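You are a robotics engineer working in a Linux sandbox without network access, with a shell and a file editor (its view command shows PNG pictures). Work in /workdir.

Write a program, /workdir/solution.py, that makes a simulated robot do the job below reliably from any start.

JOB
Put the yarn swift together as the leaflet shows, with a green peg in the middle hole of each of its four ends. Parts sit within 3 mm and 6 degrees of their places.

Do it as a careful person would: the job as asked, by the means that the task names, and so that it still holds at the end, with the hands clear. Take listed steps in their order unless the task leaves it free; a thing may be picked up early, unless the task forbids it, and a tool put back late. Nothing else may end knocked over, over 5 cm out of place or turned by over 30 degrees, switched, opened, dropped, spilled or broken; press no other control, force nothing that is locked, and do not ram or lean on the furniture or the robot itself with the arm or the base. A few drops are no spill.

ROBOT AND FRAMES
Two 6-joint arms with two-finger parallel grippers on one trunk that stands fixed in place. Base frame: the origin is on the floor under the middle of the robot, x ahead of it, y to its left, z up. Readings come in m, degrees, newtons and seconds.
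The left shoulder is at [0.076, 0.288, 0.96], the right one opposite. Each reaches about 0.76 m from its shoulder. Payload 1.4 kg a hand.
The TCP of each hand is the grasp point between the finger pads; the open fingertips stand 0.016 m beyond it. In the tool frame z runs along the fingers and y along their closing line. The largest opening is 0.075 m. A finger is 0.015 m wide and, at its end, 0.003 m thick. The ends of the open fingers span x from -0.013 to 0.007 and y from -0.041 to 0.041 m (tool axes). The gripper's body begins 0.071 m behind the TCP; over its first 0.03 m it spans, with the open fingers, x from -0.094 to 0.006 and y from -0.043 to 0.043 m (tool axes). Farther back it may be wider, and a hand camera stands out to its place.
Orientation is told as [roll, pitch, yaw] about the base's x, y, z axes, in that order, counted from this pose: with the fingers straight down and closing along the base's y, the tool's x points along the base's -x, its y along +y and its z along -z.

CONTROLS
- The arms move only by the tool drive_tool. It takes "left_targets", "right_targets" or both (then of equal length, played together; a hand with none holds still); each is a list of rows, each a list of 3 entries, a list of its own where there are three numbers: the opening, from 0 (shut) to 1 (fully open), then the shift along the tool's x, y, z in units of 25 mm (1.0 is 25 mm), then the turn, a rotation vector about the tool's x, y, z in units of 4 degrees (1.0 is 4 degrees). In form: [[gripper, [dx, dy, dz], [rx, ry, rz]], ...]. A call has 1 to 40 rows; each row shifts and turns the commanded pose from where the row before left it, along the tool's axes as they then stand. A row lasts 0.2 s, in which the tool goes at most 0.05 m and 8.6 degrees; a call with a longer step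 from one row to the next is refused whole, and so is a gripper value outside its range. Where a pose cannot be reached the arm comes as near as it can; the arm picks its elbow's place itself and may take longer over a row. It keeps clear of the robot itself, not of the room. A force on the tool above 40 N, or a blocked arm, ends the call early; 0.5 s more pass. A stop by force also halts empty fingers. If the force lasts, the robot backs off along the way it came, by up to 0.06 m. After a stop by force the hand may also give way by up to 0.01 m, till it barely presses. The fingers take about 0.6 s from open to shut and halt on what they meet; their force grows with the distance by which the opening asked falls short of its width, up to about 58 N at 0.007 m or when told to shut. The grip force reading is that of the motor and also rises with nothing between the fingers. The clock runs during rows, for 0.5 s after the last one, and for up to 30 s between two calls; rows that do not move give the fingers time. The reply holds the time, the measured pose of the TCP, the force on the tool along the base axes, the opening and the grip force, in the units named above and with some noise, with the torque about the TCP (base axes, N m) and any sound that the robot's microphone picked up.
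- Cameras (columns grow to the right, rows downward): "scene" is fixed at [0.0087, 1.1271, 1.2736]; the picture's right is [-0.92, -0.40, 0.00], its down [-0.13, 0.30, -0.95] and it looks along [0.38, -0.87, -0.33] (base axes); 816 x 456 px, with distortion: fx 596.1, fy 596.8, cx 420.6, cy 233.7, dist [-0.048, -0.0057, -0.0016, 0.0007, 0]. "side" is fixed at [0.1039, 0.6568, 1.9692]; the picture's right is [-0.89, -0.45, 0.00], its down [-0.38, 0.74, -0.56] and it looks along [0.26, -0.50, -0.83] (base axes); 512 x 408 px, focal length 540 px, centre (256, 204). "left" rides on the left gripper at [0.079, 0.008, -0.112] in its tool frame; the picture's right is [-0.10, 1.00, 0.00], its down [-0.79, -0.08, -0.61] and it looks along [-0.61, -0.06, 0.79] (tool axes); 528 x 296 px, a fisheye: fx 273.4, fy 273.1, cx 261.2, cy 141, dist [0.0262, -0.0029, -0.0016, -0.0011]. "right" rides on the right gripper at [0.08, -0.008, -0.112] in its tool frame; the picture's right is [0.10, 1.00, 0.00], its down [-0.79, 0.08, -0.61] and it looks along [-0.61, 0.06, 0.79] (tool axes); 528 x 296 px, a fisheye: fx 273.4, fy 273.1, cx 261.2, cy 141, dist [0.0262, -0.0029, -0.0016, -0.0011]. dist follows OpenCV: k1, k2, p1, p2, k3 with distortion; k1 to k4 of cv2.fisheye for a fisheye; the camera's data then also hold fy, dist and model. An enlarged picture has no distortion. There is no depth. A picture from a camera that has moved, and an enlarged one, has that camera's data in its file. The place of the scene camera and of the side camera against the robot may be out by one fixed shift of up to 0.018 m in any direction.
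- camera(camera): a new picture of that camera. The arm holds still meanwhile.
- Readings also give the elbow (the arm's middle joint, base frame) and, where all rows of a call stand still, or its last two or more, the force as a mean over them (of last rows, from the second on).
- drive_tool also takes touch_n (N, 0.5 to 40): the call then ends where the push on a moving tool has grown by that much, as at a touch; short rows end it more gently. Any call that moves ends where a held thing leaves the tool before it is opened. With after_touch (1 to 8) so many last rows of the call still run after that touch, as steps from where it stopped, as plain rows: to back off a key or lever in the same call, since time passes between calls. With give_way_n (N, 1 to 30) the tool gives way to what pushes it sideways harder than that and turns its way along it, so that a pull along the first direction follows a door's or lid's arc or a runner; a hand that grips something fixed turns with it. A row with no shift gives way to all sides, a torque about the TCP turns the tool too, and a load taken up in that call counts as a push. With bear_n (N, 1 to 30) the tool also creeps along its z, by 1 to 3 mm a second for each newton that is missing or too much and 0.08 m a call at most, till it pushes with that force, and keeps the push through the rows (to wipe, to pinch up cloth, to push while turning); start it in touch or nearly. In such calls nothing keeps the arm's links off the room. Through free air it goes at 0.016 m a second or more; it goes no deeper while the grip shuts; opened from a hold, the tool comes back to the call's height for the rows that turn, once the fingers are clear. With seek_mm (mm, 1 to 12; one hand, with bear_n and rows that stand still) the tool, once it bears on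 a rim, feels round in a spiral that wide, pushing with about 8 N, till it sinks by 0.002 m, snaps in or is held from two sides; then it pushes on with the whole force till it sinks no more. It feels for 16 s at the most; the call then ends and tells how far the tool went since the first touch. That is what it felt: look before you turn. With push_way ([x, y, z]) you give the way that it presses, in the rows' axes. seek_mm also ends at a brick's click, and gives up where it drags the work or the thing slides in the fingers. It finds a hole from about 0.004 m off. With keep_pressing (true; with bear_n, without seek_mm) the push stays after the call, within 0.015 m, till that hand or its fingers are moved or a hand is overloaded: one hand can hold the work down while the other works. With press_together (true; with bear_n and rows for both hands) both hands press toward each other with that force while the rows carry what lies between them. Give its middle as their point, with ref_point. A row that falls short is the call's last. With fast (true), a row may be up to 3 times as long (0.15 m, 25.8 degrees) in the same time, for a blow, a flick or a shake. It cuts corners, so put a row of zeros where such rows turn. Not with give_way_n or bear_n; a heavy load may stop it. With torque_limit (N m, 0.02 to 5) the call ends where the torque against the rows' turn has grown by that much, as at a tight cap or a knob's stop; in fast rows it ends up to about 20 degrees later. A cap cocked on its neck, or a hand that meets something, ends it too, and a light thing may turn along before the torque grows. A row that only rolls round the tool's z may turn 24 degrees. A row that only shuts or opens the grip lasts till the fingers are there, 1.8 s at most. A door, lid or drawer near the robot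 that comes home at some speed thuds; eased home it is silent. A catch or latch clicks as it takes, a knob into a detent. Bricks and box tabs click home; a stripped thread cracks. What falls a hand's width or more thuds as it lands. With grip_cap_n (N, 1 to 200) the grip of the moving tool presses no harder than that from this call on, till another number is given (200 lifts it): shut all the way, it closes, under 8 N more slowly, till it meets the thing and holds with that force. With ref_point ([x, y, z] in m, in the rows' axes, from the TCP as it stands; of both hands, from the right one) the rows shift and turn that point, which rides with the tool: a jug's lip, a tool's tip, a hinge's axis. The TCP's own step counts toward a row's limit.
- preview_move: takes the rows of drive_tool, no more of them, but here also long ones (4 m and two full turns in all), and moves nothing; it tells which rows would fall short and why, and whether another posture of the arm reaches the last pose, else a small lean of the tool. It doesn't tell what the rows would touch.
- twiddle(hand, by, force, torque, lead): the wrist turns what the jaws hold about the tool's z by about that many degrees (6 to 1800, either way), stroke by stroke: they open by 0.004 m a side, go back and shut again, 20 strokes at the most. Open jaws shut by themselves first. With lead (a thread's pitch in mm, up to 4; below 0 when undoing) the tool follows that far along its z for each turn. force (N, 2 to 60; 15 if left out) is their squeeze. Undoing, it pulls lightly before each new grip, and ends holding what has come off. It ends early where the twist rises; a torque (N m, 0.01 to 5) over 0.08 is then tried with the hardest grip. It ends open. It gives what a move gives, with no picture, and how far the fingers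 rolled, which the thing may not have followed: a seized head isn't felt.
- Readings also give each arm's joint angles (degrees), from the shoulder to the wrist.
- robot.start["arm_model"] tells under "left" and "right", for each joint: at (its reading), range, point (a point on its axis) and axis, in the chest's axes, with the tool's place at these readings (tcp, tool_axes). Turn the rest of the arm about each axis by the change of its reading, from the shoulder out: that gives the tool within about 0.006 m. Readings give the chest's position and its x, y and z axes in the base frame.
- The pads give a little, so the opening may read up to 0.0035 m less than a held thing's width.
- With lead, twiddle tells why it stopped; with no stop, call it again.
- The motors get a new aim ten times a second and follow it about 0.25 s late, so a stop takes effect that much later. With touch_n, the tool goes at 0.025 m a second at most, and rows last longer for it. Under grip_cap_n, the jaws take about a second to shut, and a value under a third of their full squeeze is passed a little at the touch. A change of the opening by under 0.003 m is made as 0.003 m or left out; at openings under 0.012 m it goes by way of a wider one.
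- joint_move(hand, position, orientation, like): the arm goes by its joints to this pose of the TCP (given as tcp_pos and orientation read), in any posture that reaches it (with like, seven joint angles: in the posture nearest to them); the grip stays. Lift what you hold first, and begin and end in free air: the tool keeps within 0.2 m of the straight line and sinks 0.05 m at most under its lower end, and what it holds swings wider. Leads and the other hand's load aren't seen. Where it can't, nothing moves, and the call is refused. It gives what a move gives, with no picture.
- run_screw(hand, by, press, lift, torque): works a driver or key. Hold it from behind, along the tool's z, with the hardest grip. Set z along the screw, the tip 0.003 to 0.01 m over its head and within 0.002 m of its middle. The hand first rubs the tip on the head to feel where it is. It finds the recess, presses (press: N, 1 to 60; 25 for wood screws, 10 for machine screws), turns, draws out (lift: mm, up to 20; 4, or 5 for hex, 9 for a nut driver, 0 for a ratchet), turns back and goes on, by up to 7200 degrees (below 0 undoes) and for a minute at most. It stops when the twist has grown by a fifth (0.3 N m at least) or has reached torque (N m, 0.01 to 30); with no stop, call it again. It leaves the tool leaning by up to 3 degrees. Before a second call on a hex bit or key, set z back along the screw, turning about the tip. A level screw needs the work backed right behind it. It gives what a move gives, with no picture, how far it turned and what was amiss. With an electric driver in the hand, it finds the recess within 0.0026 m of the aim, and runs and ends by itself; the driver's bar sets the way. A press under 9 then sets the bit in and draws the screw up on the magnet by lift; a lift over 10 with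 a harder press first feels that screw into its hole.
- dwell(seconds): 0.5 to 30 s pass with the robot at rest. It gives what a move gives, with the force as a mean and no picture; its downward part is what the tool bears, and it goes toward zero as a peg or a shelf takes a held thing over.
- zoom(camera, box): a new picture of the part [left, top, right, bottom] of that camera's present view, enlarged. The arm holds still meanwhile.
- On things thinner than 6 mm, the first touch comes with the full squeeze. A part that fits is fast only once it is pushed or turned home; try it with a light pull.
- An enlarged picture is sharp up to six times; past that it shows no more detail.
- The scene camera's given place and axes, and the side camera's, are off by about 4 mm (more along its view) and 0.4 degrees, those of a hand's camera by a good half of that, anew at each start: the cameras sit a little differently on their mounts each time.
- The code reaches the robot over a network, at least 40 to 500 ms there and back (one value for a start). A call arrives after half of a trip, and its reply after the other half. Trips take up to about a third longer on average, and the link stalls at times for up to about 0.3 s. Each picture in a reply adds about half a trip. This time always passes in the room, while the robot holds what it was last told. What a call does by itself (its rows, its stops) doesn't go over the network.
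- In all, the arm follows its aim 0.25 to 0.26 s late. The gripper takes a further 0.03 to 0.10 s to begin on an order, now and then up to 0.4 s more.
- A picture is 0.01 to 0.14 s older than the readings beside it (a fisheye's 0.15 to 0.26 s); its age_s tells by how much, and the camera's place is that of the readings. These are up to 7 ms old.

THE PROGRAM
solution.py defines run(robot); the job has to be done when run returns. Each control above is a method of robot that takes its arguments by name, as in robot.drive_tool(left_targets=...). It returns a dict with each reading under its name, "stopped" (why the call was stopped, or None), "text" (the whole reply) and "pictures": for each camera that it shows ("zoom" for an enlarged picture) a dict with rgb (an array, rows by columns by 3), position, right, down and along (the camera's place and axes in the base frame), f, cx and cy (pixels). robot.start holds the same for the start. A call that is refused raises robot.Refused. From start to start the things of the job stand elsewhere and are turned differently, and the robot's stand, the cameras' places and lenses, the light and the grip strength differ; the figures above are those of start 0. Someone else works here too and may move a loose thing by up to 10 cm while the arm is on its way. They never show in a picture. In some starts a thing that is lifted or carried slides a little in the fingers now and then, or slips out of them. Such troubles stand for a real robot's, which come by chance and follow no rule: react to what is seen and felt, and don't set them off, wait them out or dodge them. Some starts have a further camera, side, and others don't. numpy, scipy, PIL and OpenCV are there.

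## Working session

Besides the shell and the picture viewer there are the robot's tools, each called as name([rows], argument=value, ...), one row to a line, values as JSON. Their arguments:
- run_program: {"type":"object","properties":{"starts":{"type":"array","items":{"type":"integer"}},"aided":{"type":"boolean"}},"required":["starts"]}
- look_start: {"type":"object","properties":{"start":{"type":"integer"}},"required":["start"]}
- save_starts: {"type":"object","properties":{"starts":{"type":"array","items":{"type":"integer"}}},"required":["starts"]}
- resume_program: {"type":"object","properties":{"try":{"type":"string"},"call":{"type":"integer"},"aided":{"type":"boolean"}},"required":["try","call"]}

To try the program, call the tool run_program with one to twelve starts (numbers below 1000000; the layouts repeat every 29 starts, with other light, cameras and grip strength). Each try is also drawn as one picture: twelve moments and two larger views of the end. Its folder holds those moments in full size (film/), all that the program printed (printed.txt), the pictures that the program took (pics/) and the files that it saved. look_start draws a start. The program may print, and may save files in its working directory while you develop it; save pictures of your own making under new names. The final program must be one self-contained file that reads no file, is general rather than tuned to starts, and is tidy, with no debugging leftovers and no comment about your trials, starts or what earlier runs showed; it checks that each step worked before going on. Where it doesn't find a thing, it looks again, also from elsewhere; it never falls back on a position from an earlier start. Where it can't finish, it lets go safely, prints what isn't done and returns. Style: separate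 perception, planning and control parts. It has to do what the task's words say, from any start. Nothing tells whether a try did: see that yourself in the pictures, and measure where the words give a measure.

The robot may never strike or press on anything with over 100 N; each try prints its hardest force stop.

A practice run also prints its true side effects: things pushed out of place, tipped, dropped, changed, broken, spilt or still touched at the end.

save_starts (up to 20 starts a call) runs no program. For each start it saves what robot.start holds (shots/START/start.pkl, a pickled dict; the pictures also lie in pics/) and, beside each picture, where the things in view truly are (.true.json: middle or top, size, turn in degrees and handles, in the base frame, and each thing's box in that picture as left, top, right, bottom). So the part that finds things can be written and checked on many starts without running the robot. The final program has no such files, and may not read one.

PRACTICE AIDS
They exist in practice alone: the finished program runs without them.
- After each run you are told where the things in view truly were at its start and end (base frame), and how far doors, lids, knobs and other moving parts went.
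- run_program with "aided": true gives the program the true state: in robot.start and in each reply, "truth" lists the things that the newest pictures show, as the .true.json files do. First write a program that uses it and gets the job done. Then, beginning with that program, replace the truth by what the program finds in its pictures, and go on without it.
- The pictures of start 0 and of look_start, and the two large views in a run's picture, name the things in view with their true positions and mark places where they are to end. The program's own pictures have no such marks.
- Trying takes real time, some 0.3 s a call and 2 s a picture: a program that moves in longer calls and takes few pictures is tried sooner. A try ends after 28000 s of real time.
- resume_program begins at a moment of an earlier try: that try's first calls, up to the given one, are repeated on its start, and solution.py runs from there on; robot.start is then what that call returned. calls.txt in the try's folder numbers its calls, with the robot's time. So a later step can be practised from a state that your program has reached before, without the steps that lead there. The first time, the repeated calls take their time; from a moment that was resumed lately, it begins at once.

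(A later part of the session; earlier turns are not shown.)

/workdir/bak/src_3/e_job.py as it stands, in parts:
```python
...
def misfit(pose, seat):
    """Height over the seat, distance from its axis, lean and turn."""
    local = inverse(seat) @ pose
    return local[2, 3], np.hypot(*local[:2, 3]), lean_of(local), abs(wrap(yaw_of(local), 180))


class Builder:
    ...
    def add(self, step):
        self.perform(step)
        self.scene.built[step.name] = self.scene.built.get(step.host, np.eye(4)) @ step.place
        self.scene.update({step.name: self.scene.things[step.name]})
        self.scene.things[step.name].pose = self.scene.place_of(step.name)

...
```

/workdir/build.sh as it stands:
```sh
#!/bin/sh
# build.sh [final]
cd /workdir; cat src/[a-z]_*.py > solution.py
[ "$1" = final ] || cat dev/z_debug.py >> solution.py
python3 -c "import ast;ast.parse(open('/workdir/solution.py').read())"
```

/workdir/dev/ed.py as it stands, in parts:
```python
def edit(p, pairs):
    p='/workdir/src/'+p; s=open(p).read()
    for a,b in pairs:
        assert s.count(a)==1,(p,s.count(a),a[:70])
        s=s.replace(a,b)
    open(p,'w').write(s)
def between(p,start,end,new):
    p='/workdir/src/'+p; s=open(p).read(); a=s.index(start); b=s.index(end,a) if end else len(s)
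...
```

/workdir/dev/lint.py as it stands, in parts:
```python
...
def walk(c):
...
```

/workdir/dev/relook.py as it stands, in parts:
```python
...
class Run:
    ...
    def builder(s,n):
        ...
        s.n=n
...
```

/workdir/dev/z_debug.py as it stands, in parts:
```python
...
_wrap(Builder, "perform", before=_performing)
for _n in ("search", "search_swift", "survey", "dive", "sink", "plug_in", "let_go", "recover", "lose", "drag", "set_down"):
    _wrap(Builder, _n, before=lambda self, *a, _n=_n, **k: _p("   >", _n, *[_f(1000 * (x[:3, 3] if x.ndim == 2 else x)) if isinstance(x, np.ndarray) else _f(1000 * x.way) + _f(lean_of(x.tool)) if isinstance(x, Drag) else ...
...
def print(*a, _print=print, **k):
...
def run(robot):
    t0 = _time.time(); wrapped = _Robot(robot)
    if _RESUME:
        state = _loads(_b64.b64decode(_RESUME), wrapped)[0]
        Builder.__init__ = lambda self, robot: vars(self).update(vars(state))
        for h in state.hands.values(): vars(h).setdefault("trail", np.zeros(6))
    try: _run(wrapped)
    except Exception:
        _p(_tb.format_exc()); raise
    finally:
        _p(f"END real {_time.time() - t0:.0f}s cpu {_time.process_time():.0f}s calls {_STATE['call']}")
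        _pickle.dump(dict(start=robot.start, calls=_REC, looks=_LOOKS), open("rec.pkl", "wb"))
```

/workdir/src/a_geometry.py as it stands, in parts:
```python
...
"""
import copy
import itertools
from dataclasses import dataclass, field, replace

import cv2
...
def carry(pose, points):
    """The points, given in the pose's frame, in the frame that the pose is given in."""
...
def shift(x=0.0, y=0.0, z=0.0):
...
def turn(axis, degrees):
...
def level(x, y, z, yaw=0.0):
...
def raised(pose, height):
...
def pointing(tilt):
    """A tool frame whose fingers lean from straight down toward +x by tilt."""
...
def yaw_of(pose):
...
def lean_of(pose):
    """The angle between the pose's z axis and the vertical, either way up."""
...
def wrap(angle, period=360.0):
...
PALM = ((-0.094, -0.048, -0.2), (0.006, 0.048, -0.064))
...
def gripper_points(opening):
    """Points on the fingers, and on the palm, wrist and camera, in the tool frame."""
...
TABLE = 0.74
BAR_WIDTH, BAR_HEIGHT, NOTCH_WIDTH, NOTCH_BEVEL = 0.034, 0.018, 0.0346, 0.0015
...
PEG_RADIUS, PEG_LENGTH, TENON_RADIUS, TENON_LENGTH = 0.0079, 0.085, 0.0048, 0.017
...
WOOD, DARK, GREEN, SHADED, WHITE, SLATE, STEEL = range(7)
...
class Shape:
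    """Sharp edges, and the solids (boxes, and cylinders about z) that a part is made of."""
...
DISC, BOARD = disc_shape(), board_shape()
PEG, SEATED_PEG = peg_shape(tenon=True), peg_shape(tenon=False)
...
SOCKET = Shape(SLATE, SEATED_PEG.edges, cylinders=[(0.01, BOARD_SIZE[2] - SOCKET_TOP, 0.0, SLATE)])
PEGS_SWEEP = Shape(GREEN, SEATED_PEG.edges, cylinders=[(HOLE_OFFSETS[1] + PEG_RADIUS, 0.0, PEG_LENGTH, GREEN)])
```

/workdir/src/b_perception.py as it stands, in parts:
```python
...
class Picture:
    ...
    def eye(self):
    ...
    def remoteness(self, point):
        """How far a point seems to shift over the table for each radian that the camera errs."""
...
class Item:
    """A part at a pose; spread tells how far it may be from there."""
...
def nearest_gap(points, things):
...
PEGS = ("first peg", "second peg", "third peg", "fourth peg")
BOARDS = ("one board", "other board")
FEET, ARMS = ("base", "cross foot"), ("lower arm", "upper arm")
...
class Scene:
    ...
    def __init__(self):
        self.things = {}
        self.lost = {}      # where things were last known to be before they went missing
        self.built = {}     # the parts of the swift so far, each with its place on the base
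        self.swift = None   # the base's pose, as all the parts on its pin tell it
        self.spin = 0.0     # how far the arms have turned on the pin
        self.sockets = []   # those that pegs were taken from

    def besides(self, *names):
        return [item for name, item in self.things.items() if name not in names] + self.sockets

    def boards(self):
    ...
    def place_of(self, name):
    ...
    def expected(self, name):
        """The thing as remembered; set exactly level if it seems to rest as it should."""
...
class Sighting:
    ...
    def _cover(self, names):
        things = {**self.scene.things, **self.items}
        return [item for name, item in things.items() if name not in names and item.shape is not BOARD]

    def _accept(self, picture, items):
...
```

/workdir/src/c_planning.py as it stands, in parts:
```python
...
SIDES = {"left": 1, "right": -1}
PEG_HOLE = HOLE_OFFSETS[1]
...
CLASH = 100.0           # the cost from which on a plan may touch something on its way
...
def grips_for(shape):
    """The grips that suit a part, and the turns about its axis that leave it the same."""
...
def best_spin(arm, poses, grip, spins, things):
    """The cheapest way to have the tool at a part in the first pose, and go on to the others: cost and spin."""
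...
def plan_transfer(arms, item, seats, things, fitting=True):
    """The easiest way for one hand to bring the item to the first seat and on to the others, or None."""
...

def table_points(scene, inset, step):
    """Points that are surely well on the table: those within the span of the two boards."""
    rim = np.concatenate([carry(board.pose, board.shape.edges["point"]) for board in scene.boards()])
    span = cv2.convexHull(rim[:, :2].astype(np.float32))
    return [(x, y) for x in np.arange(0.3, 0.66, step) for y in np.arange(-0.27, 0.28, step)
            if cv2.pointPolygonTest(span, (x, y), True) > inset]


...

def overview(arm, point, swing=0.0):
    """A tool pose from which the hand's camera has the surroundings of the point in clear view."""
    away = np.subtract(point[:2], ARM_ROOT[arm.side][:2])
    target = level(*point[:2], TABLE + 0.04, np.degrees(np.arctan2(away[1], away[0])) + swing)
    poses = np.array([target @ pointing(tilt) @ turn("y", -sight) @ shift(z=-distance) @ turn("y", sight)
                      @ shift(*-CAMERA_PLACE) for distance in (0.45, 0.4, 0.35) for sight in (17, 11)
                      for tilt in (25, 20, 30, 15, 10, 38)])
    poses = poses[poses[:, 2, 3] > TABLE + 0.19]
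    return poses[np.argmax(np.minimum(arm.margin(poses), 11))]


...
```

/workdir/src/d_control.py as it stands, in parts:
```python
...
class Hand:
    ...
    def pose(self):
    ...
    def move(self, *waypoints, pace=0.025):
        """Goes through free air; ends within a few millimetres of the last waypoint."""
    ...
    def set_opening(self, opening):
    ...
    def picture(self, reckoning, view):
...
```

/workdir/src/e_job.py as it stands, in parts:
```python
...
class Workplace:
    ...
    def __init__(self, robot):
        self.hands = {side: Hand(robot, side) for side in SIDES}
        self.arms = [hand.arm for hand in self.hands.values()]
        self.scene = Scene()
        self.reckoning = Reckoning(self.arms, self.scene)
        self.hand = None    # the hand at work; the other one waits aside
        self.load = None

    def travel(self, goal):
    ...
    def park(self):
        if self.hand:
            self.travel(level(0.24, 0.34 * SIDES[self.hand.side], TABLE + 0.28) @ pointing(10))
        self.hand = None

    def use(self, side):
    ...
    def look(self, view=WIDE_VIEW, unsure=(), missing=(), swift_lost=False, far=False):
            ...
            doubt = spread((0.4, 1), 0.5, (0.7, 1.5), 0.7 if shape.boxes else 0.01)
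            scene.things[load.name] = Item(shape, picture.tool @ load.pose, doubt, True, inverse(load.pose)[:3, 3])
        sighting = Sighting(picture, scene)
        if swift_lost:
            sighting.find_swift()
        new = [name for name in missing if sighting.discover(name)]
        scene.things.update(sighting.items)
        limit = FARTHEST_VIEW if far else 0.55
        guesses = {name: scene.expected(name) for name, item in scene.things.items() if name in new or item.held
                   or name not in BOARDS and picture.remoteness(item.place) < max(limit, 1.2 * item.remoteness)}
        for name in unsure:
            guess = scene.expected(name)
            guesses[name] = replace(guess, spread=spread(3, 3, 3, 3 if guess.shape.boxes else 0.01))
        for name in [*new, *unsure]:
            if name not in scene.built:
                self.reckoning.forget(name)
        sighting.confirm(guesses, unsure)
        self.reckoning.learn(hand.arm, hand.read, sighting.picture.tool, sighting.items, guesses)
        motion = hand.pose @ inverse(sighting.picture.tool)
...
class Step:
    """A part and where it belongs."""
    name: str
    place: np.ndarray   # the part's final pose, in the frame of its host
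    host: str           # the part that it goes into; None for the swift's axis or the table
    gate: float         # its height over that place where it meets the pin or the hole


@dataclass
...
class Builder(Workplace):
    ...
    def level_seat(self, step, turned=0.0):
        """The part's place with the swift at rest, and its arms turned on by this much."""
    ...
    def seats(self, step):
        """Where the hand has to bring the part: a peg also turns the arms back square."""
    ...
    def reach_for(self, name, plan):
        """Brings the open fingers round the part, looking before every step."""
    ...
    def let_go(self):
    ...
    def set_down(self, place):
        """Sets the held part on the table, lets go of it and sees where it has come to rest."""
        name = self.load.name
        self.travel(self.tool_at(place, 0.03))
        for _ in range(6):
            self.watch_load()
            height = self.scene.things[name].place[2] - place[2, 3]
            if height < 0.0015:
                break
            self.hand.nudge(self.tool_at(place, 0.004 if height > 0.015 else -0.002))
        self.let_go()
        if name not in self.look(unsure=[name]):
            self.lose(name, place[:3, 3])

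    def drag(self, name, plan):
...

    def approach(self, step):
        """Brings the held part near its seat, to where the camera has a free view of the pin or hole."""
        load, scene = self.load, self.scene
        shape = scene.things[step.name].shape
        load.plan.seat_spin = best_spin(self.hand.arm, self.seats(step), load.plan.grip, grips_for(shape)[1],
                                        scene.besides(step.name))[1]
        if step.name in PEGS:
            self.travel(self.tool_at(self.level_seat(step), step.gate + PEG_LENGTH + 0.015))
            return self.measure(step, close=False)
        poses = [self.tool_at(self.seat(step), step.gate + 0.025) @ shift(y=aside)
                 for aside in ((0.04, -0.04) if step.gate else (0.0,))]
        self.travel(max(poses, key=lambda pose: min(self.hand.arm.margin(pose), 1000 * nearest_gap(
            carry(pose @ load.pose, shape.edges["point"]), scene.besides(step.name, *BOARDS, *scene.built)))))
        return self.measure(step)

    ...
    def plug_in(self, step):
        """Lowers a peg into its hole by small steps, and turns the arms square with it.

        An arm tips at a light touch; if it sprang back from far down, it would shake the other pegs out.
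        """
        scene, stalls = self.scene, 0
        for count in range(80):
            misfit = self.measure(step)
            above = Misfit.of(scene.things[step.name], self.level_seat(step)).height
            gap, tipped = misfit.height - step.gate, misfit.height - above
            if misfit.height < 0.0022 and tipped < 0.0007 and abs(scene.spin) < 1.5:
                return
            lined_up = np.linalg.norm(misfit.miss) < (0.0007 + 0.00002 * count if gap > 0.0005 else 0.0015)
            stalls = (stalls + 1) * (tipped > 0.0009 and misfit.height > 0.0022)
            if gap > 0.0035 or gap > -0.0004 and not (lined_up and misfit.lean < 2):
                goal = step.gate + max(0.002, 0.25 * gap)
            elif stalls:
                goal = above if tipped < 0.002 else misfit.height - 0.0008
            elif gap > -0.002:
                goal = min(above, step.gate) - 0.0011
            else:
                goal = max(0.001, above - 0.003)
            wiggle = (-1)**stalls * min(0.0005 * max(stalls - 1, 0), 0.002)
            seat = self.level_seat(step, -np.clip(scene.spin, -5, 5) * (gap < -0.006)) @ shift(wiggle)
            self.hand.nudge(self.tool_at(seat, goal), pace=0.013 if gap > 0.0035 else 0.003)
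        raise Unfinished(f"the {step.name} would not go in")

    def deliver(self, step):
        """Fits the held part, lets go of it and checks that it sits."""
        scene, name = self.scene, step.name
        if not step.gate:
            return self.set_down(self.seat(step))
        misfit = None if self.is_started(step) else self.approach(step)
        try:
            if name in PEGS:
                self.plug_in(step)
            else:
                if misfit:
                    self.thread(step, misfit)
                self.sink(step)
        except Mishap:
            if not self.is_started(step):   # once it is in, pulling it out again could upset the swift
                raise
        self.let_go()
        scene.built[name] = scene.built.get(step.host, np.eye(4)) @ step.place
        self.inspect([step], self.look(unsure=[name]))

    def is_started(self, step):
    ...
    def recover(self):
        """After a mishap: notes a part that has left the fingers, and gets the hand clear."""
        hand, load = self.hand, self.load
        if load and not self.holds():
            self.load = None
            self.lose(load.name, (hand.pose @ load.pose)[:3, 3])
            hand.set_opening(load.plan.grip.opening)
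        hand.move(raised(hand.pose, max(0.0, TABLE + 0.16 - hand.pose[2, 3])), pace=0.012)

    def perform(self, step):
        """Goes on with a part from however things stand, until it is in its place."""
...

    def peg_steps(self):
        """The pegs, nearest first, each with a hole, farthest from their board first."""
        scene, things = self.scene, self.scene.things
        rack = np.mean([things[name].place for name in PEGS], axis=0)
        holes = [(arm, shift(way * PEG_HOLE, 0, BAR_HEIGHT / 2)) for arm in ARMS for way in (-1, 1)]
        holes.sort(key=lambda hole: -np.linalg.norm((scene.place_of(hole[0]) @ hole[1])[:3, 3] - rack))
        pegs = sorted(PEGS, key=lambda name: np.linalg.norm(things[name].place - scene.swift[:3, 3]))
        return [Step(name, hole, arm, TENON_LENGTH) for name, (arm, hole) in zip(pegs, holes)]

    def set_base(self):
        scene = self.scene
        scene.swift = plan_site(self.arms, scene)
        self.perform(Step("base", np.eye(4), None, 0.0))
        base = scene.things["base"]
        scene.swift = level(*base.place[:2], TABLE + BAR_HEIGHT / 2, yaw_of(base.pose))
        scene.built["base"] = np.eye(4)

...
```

```bash
cd /workdir; cp -r src bak/src_7; cd dev; python3 - <<'E'
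from ed import *
edit('a_geometry.py',[("import copy\nimport itertools\n","import copy\nimport functools\nimport itertools\n"),
("""PEGS_SWEEP = Shape(""","""HAND = Shape(SLATE, SEATED_PEG.edges, [    # with room to spare
    (np.subtract(low, 0.025), np.add(high, 0.025)) for low, high in (
        ((-0.094, -0.048, -0.27), PALM[1]), ((0.0, -0.022, -0.128), (0.096, 0.022, -0.096)),
        ((-0.04, -0.015, -0.064), (0.0, 0.015, 0.0)))])
PEGS_SWEEP = Shape(""")])
edit('b_perception.py',[("""        self.sockets = []   # those that pegs were taken from
""","""        self.sockets = []   # those that pegs were taken from
        self.helper = []    # the hand that steadies the swift, while it does
"""),
("if name not in names] + self.sockets\n","if name not in names] + self.sockets + self.helper\n"),
("""        return [item for name, item in things.items() if name not in names and item.shape is not BOARD]
""","""        return [item for name, item in things.items() if name not in names and item.shape is not BOARD] + self.scene.helper
""")])
edit('c_planning.py',[("""def table_points(""",'''def plan_hold(arms, transfer, seat, peg, things):
    """How the other hand can hold a seated peg while this transfer ends at the seat, or None."""
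    busy = Item(HAND, seat @ turn("z", transfer.seat_spin) @ transfer.grip.tool)
    plan = plan_transfer([arm for arm in arms if arm.side != transfer.side], peg, [peg.pose], things + [busy])
    return plan if plan and plan.cost < CLASH else None


def plan_pegs(arms, scene, pegs, seats):
    """The order in which these pegs best go to the seats, of which the first and the last two share an arm.

    The first two pegs go into different arms, so that each can be held while its arm gets the other one.
    """
    @functools.cache
    def cost(seat, filled):
        name, seated = pegs[len(filled)], {k: Item(SEATED_PEG, seats[k]) for k in filled}
        things = scene.besides(*pegs[:len(filled) + 1])
        transfer = plan_transfer(arms, scene.things[name], [seats[seat]], things + list(seated.values()))
        if not transfer or len(filled) < 2:
            return transfer.cost if transfer else 3 * CLASH
        opposite = seated.pop(seat ^ 1)
        hold = plan_hold(arms, transfer, seats[seat], opposite, things + list(seated.values()))
        return transfer.cost + (0.5 * hold.cost if hold else CLASH)

    return min((order for order in itertools.permutations(range(4)) if order[0] ^ 1 != order[1]),
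               key=lambda order: sum(cost(seat, frozenset(order[:k])) for k, seat in enumerate(order)))


def table_points(''')])
edit('e_job.py',[("""        self.hand = None    # the hand at work; the other one waits aside
""","""        self.hand = None    # the hand at work; the other one waits aside
        self.helper = None  # or steadies the swift
"""),
("""            self.travel(level(0.24, 0.34 * SIDES[self.hand.side], TABLE + 0.28) @ pointing(10))
        self.hand = None
""","""            self.travel(rest_pose(self.hand.side))
        self.hand = None

    def dismiss_helper(self):
        helper, self.helper, self.scene.helper = self.helper, None, []
        if helper:
            helper.set_opening(0.04)
            helper.move(raised(helper.pose, 0.09), pace=0.012)
            helper.move(rest_pose(helper.side))
"""),
("""        guesses = {name: scene.expected(name) for name, item in scene.things.items() if name in new or item.held
                   or name not in BOARDS and picture.remoteness(item.place) < max(limit, 1.2 * item.remoteness)}
""","""        near = [name for name, item in scene.things.items() if name not in BOARDS and not item.held
                and picture.remoteness(item.place) < max(limit, 1.2 * item.remoteness)]
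        guesses = {name: scene.expected(name) for name in scene.things if name in new + near or load and name == load.name}
"""),
("""    gate: float         # its height over that place where it meets the pin or the hole
""","""    gate: float         # its height over that place where it meets the pin or the hole
    opposite: str = None    # the peg at the other end of the same arm
"""),
("""    def approach(self, step):""",'''    def steady(self, step):
        """Has the other hand hold the peg at the other end of the arm.

        An arm tips at a light touch, and as it springs back it shakes the loose pegs out.
        """
        scene, worker, load = self.scene, self.hand, self.load
        plan = plan_hold(self.arms, load.plan, self.level_seat(step), scene.things[step.opposite],
                         scene.besides(step.name, step.opposite))
        if not plan:
            return
        self.hand = self.helper = self.hands[plan.side]
        self.load = None
        try:
            self.reach_for(step.opposite, plan)
            self.helper.set_opening(0.0)
            scene.helper = [Item(HAND, self.helper.pose)]
        finally:
            self.hand, self.load = worker, load

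    def approach(self, step):'''),
("""        load, scene = self.load, self.scene
        shape = scene.things[step.name].shape
        load.plan.seat_spin = best_spin(self.hand.arm, self.seats(step), load.plan.grip, grips_for(shape)[1],
                                        scene.besides(step.name))[1]
        if step.name in PEGS:
""","""        load, scene = self.load, self.scene
        shape = scene.things[step.name].shape
        load.plan.seat_spin = best_spin(self.hand.arm, self.seats(step), load.plan.grip, grips_for(shape)[1],
                                        scene.besides(step.name))[1]
        if step.opposite in scene.built:
            self.steady(step)
        if step.name in PEGS:
"""),
('''        """Lowers a peg into its hole by small steps, and turns the arms square with it.

        An arm tips at a light touch; if it sprang back from far down, it would shake the other pegs out.
        """
''','''        """Lowers a peg into its hole by small steps and, unless the arms are held, turns them square with it."""
'''),
("""            gap, tipped = misfit.height - step.gate, misfit.height - above
            if misfit.height < 0.0022 and tipped < 0.0007 and abs(scene.spin) < 1.5:
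""","""            gap, tipped, askew = misfit.height - step.gate, misfit.height - above, 0.0 if self.helper else scene.spin
            if misfit.height < 0.0022 and tipped < 0.0007 and abs(askew) < 1.5:
"""),
("-np.clip(scene.spin, -5, 5) * (gap < -0.006)","-np.clip(askew, -5, 5) * (gap < -0.006)"),
("""        scene.built[name] = scene.built.get(step.host, np.eye(4)) @ step.place
""","""        scene.built[name] = scene.built.get(step.host, np.eye(4)) @ step.place
        self.dismiss_helper()
"""),
("""        hand.move(raised(hand.pose, max(0.0, TABLE + 0.16 - hand.pose[2, 3])), pace=0.012)
""","""        hand.move(raised(hand.pose, max(0.0, TABLE + 0.16 - hand.pose[2, 3])), pace=0.012)
        self.dismiss_helper()
"""),
("""            self.let_go()
        self.park()
""","""            self.let_go()
        self.dismiss_helper()
        self.park()
"""),
])
between('e_job.py','    def peg_steps(self):','    def set_base(self):','''    def peg_steps(self):
        """The pegs, nearest first, each with its hole."""
        scene = self.scene
        holes = [(shift(way * PEG_HOLE, 0, BAR_HEIGHT / 2), arm) for arm in ARMS for way in (-1, 1)]
        pegs = sorted(PEGS, key=lambda name: np.linalg.norm(scene.things[name].place - scene.swift[:3, 3]))
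        order = plan_pegs(self.arms, scene, pegs, [scene.place_of(arm) @ place for place, arm in holes])
        return [Step(name, *holes[k], TENON_LENGTH, pegs[order.index(k ^ 1)]) for name, k in zip(pegs, order)]

''')
edit('c_planning.py',[("""def overview(arm,""",'''def rest_pose(side):
    return level(0.24, 0.34 * SIDES[side], TABLE + 0.28) @ pointing(10)


def overview(arm,''')])
edit('../dev/z_debug.py',[("""        for h in state.hands.values(): vars(h).setdefault("trail", np.zeros(6))
""","""        vars(state).setdefault("helper", None); vars(state.scene).setdefault("helper", [])
"""),('"drag", "set_down"):','"drag", "set_down", "steady"):')])
E
cat ed.py; cd ..; ./build.sh; python3 dev/lint.py; cat > dev/t52.py <<'E'
from relook import *
for f in sorted(glob.glob('/workdir/runs/035_start*')):
    R=Run(f)
    for n in sorted((k for k in R.looks if k<0),reverse=True):
        b,L=R.builder(n)
        if L['step'].name in PEGS: break
    sc=b.scene; sc.helper=[]; t=time.time(); steps=b.peg_steps(); t=time.time()-t
    out=[]
    for k,s in enumerate(steps):
        seat=b.level_seat(s); p=plan_transfer(b.arms,sc.things[s.name],[seat],sc.besides(s.name)); d=(seat-sc.swift)[:2,3]
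        o='%4.0f %s%.0f c%.0f'%(np.degrees(np.arctan2(d[1],d[0])),p.side[0],lean_of(p.grip.tool),p.cost)
        if k>1:
            h=plan_hold(b.arms,p,seat,sc.things[s.opposite],sc.besides(s.name,s.opposite))
            if h:
                T=sc.things[s.opposite].pose@turn('z',h.spin)@h.grip.tool; W=seat@turn('z',p.seat_spin)@p.grip.tool
                gap=nearest_gap(carry(T,np.concatenate(gripper_points(0.04))),[Item(HAND,W)])+0.025
                o+=' hold t%.0f d%.0f yaw%.0f c%.0f gap%.0f'%(lean_of(h.grip.tool),h.grip.depth*1000,wrap(yaw_of(T)-180),h.cost,1000*gap)
            else: o+=' NOHOLD'
        out.append(o); sc.things[s.name]=Item(SEATED_PEG,seat)
    print(f[-2:],np.round(sc.swift[:2,3],2),'%.0fs'%t,' |'.join(out))
E
cd dev; python3 t52.py
```

```text
def edit(p, pairs):
    p='/workdir/src/'+p; s=open(p).read()
    for a,b in pairs:
        assert s.count(a)==1,(p,s.count(a),a[:70])
        s=s.replace(a,b)
    open(p,'w').write(s)
def between(p,start,end,new):
    p='/workdir/src/'+p; s=open(p).read(); a=s.index(start); b=s.index(end,a) if end else len(s)
    open(p,'w').write(s[:a]+new+s[b:])
unused: []
14 [0.45 0.06] 5s   -1 l35 c4 |  89 r42 c20 | -91 r20 c0 hold t20 d50 yaw-16 c0 gap62 | 179 r20 c0 hold t42 d50 yaw-76 c9 gap58
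15 [ 0.4  -0.01] 4s  105 r20 c1 |  15 r28 c2 |-165 r10 c0 hold t28 d50 yaw-60 c3 gap54 | -75 r20 c0 hold t20 d50 yaw-45 c1 gap78
16 [0.35 0.01] 5s -180 r10 c0 |  90 r20 c1 | -90 r10 c0 hold t20 d50 yaw-30 c0 gap52 |   0 r20 c1 hold t35 d50 yaw-60 c4 gap43
17 [0.45 0.06] 5s   90 r42 c9 |  -0 l35 c4 | 180 r20 c0 hold t42 d50 yaw-75 c9 gap59 | -90 r20 c0 hold t20 d50 yaw-15 c0 gap62
30 [ 0.4  -0.02] 5s  104 r20 c0 |  14 r28 c2 |-166 r10 c0 hold t28 d50 yaw-61 c2 gap54 | -76 r20 c0 hold t20 d50 yaw-46 c0 gap80
32 [0.47 0.03] 5s -179 r20 c0 |  91 l42 c7 |   1 r42 c11 hold t42 d50 yaw-29 c7 gap44 | -89 r20 c0 hold t20 d50 yaw-14 c0 gap62
33 [ 0.51 -0.04] 3s   90 r35 c5 |-180 r20 c0 |   0 r42 c9 hold t42 d50 yaw-30 c8 gap44 | -90 r20 c0 hold t28 d50 yaw-30 c2 gap83
34 [ 0.43 -0.06] 4s  105 r20 c0 |  15 r28 c2 |-165 r10 c0 hold t42 d50 yaw-60 c8 gap55 | -75 r20 c0 hold t20 d50 yaw-30 c1 gap73
36 [0.36 0.01] 5s  120 r20 c1 |  30 l35 c4 | -60 r20 c0 hold t10 d50 yaw-45 c0 gap71 |-150 r10 c1 hold t20 d50 yaw-30 c0 gap63
37 [0.38 0.01] 5s  123 r20 c1 |  33 r28 c2 | -57 r20 c0 hold t10 d50 yaw-42 c0 gap71 |-147 r10 c0 hold t20 d50 yaw-27 c0 gap63
40 [ 0.5  -0.03] 3s  105 r35 c4 |-165 r20 c0 | -75 r20 c1 hold t20 d50 yaw-30 c0 gap81 |  15 r42 c11 hold t42 d50 yaw-0 c24 gap33
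42 [0.45 0.01] 4s   90 r35 c4 |-180 r20 c0 |   0 r35 c5 hold t35 d50 yaw-30 c5 gap47 | -90 r20 c0 hold t20 d50 yaw-30 c0 gap53
```

```bash
cd /workdir && ./build.sh && python3 dev/lint.py; wc -l src/*.py; ls runs | tail -5
```

```text
unused: []
   412 src/a_geometry.py
   773 src/b_perception.py
   274 src/c_planning.py
   137 src/d_control.py
   585 src/e_job.py
  2181 total
035_start34
035_start36
035_start37
035_start40
035_start42
```

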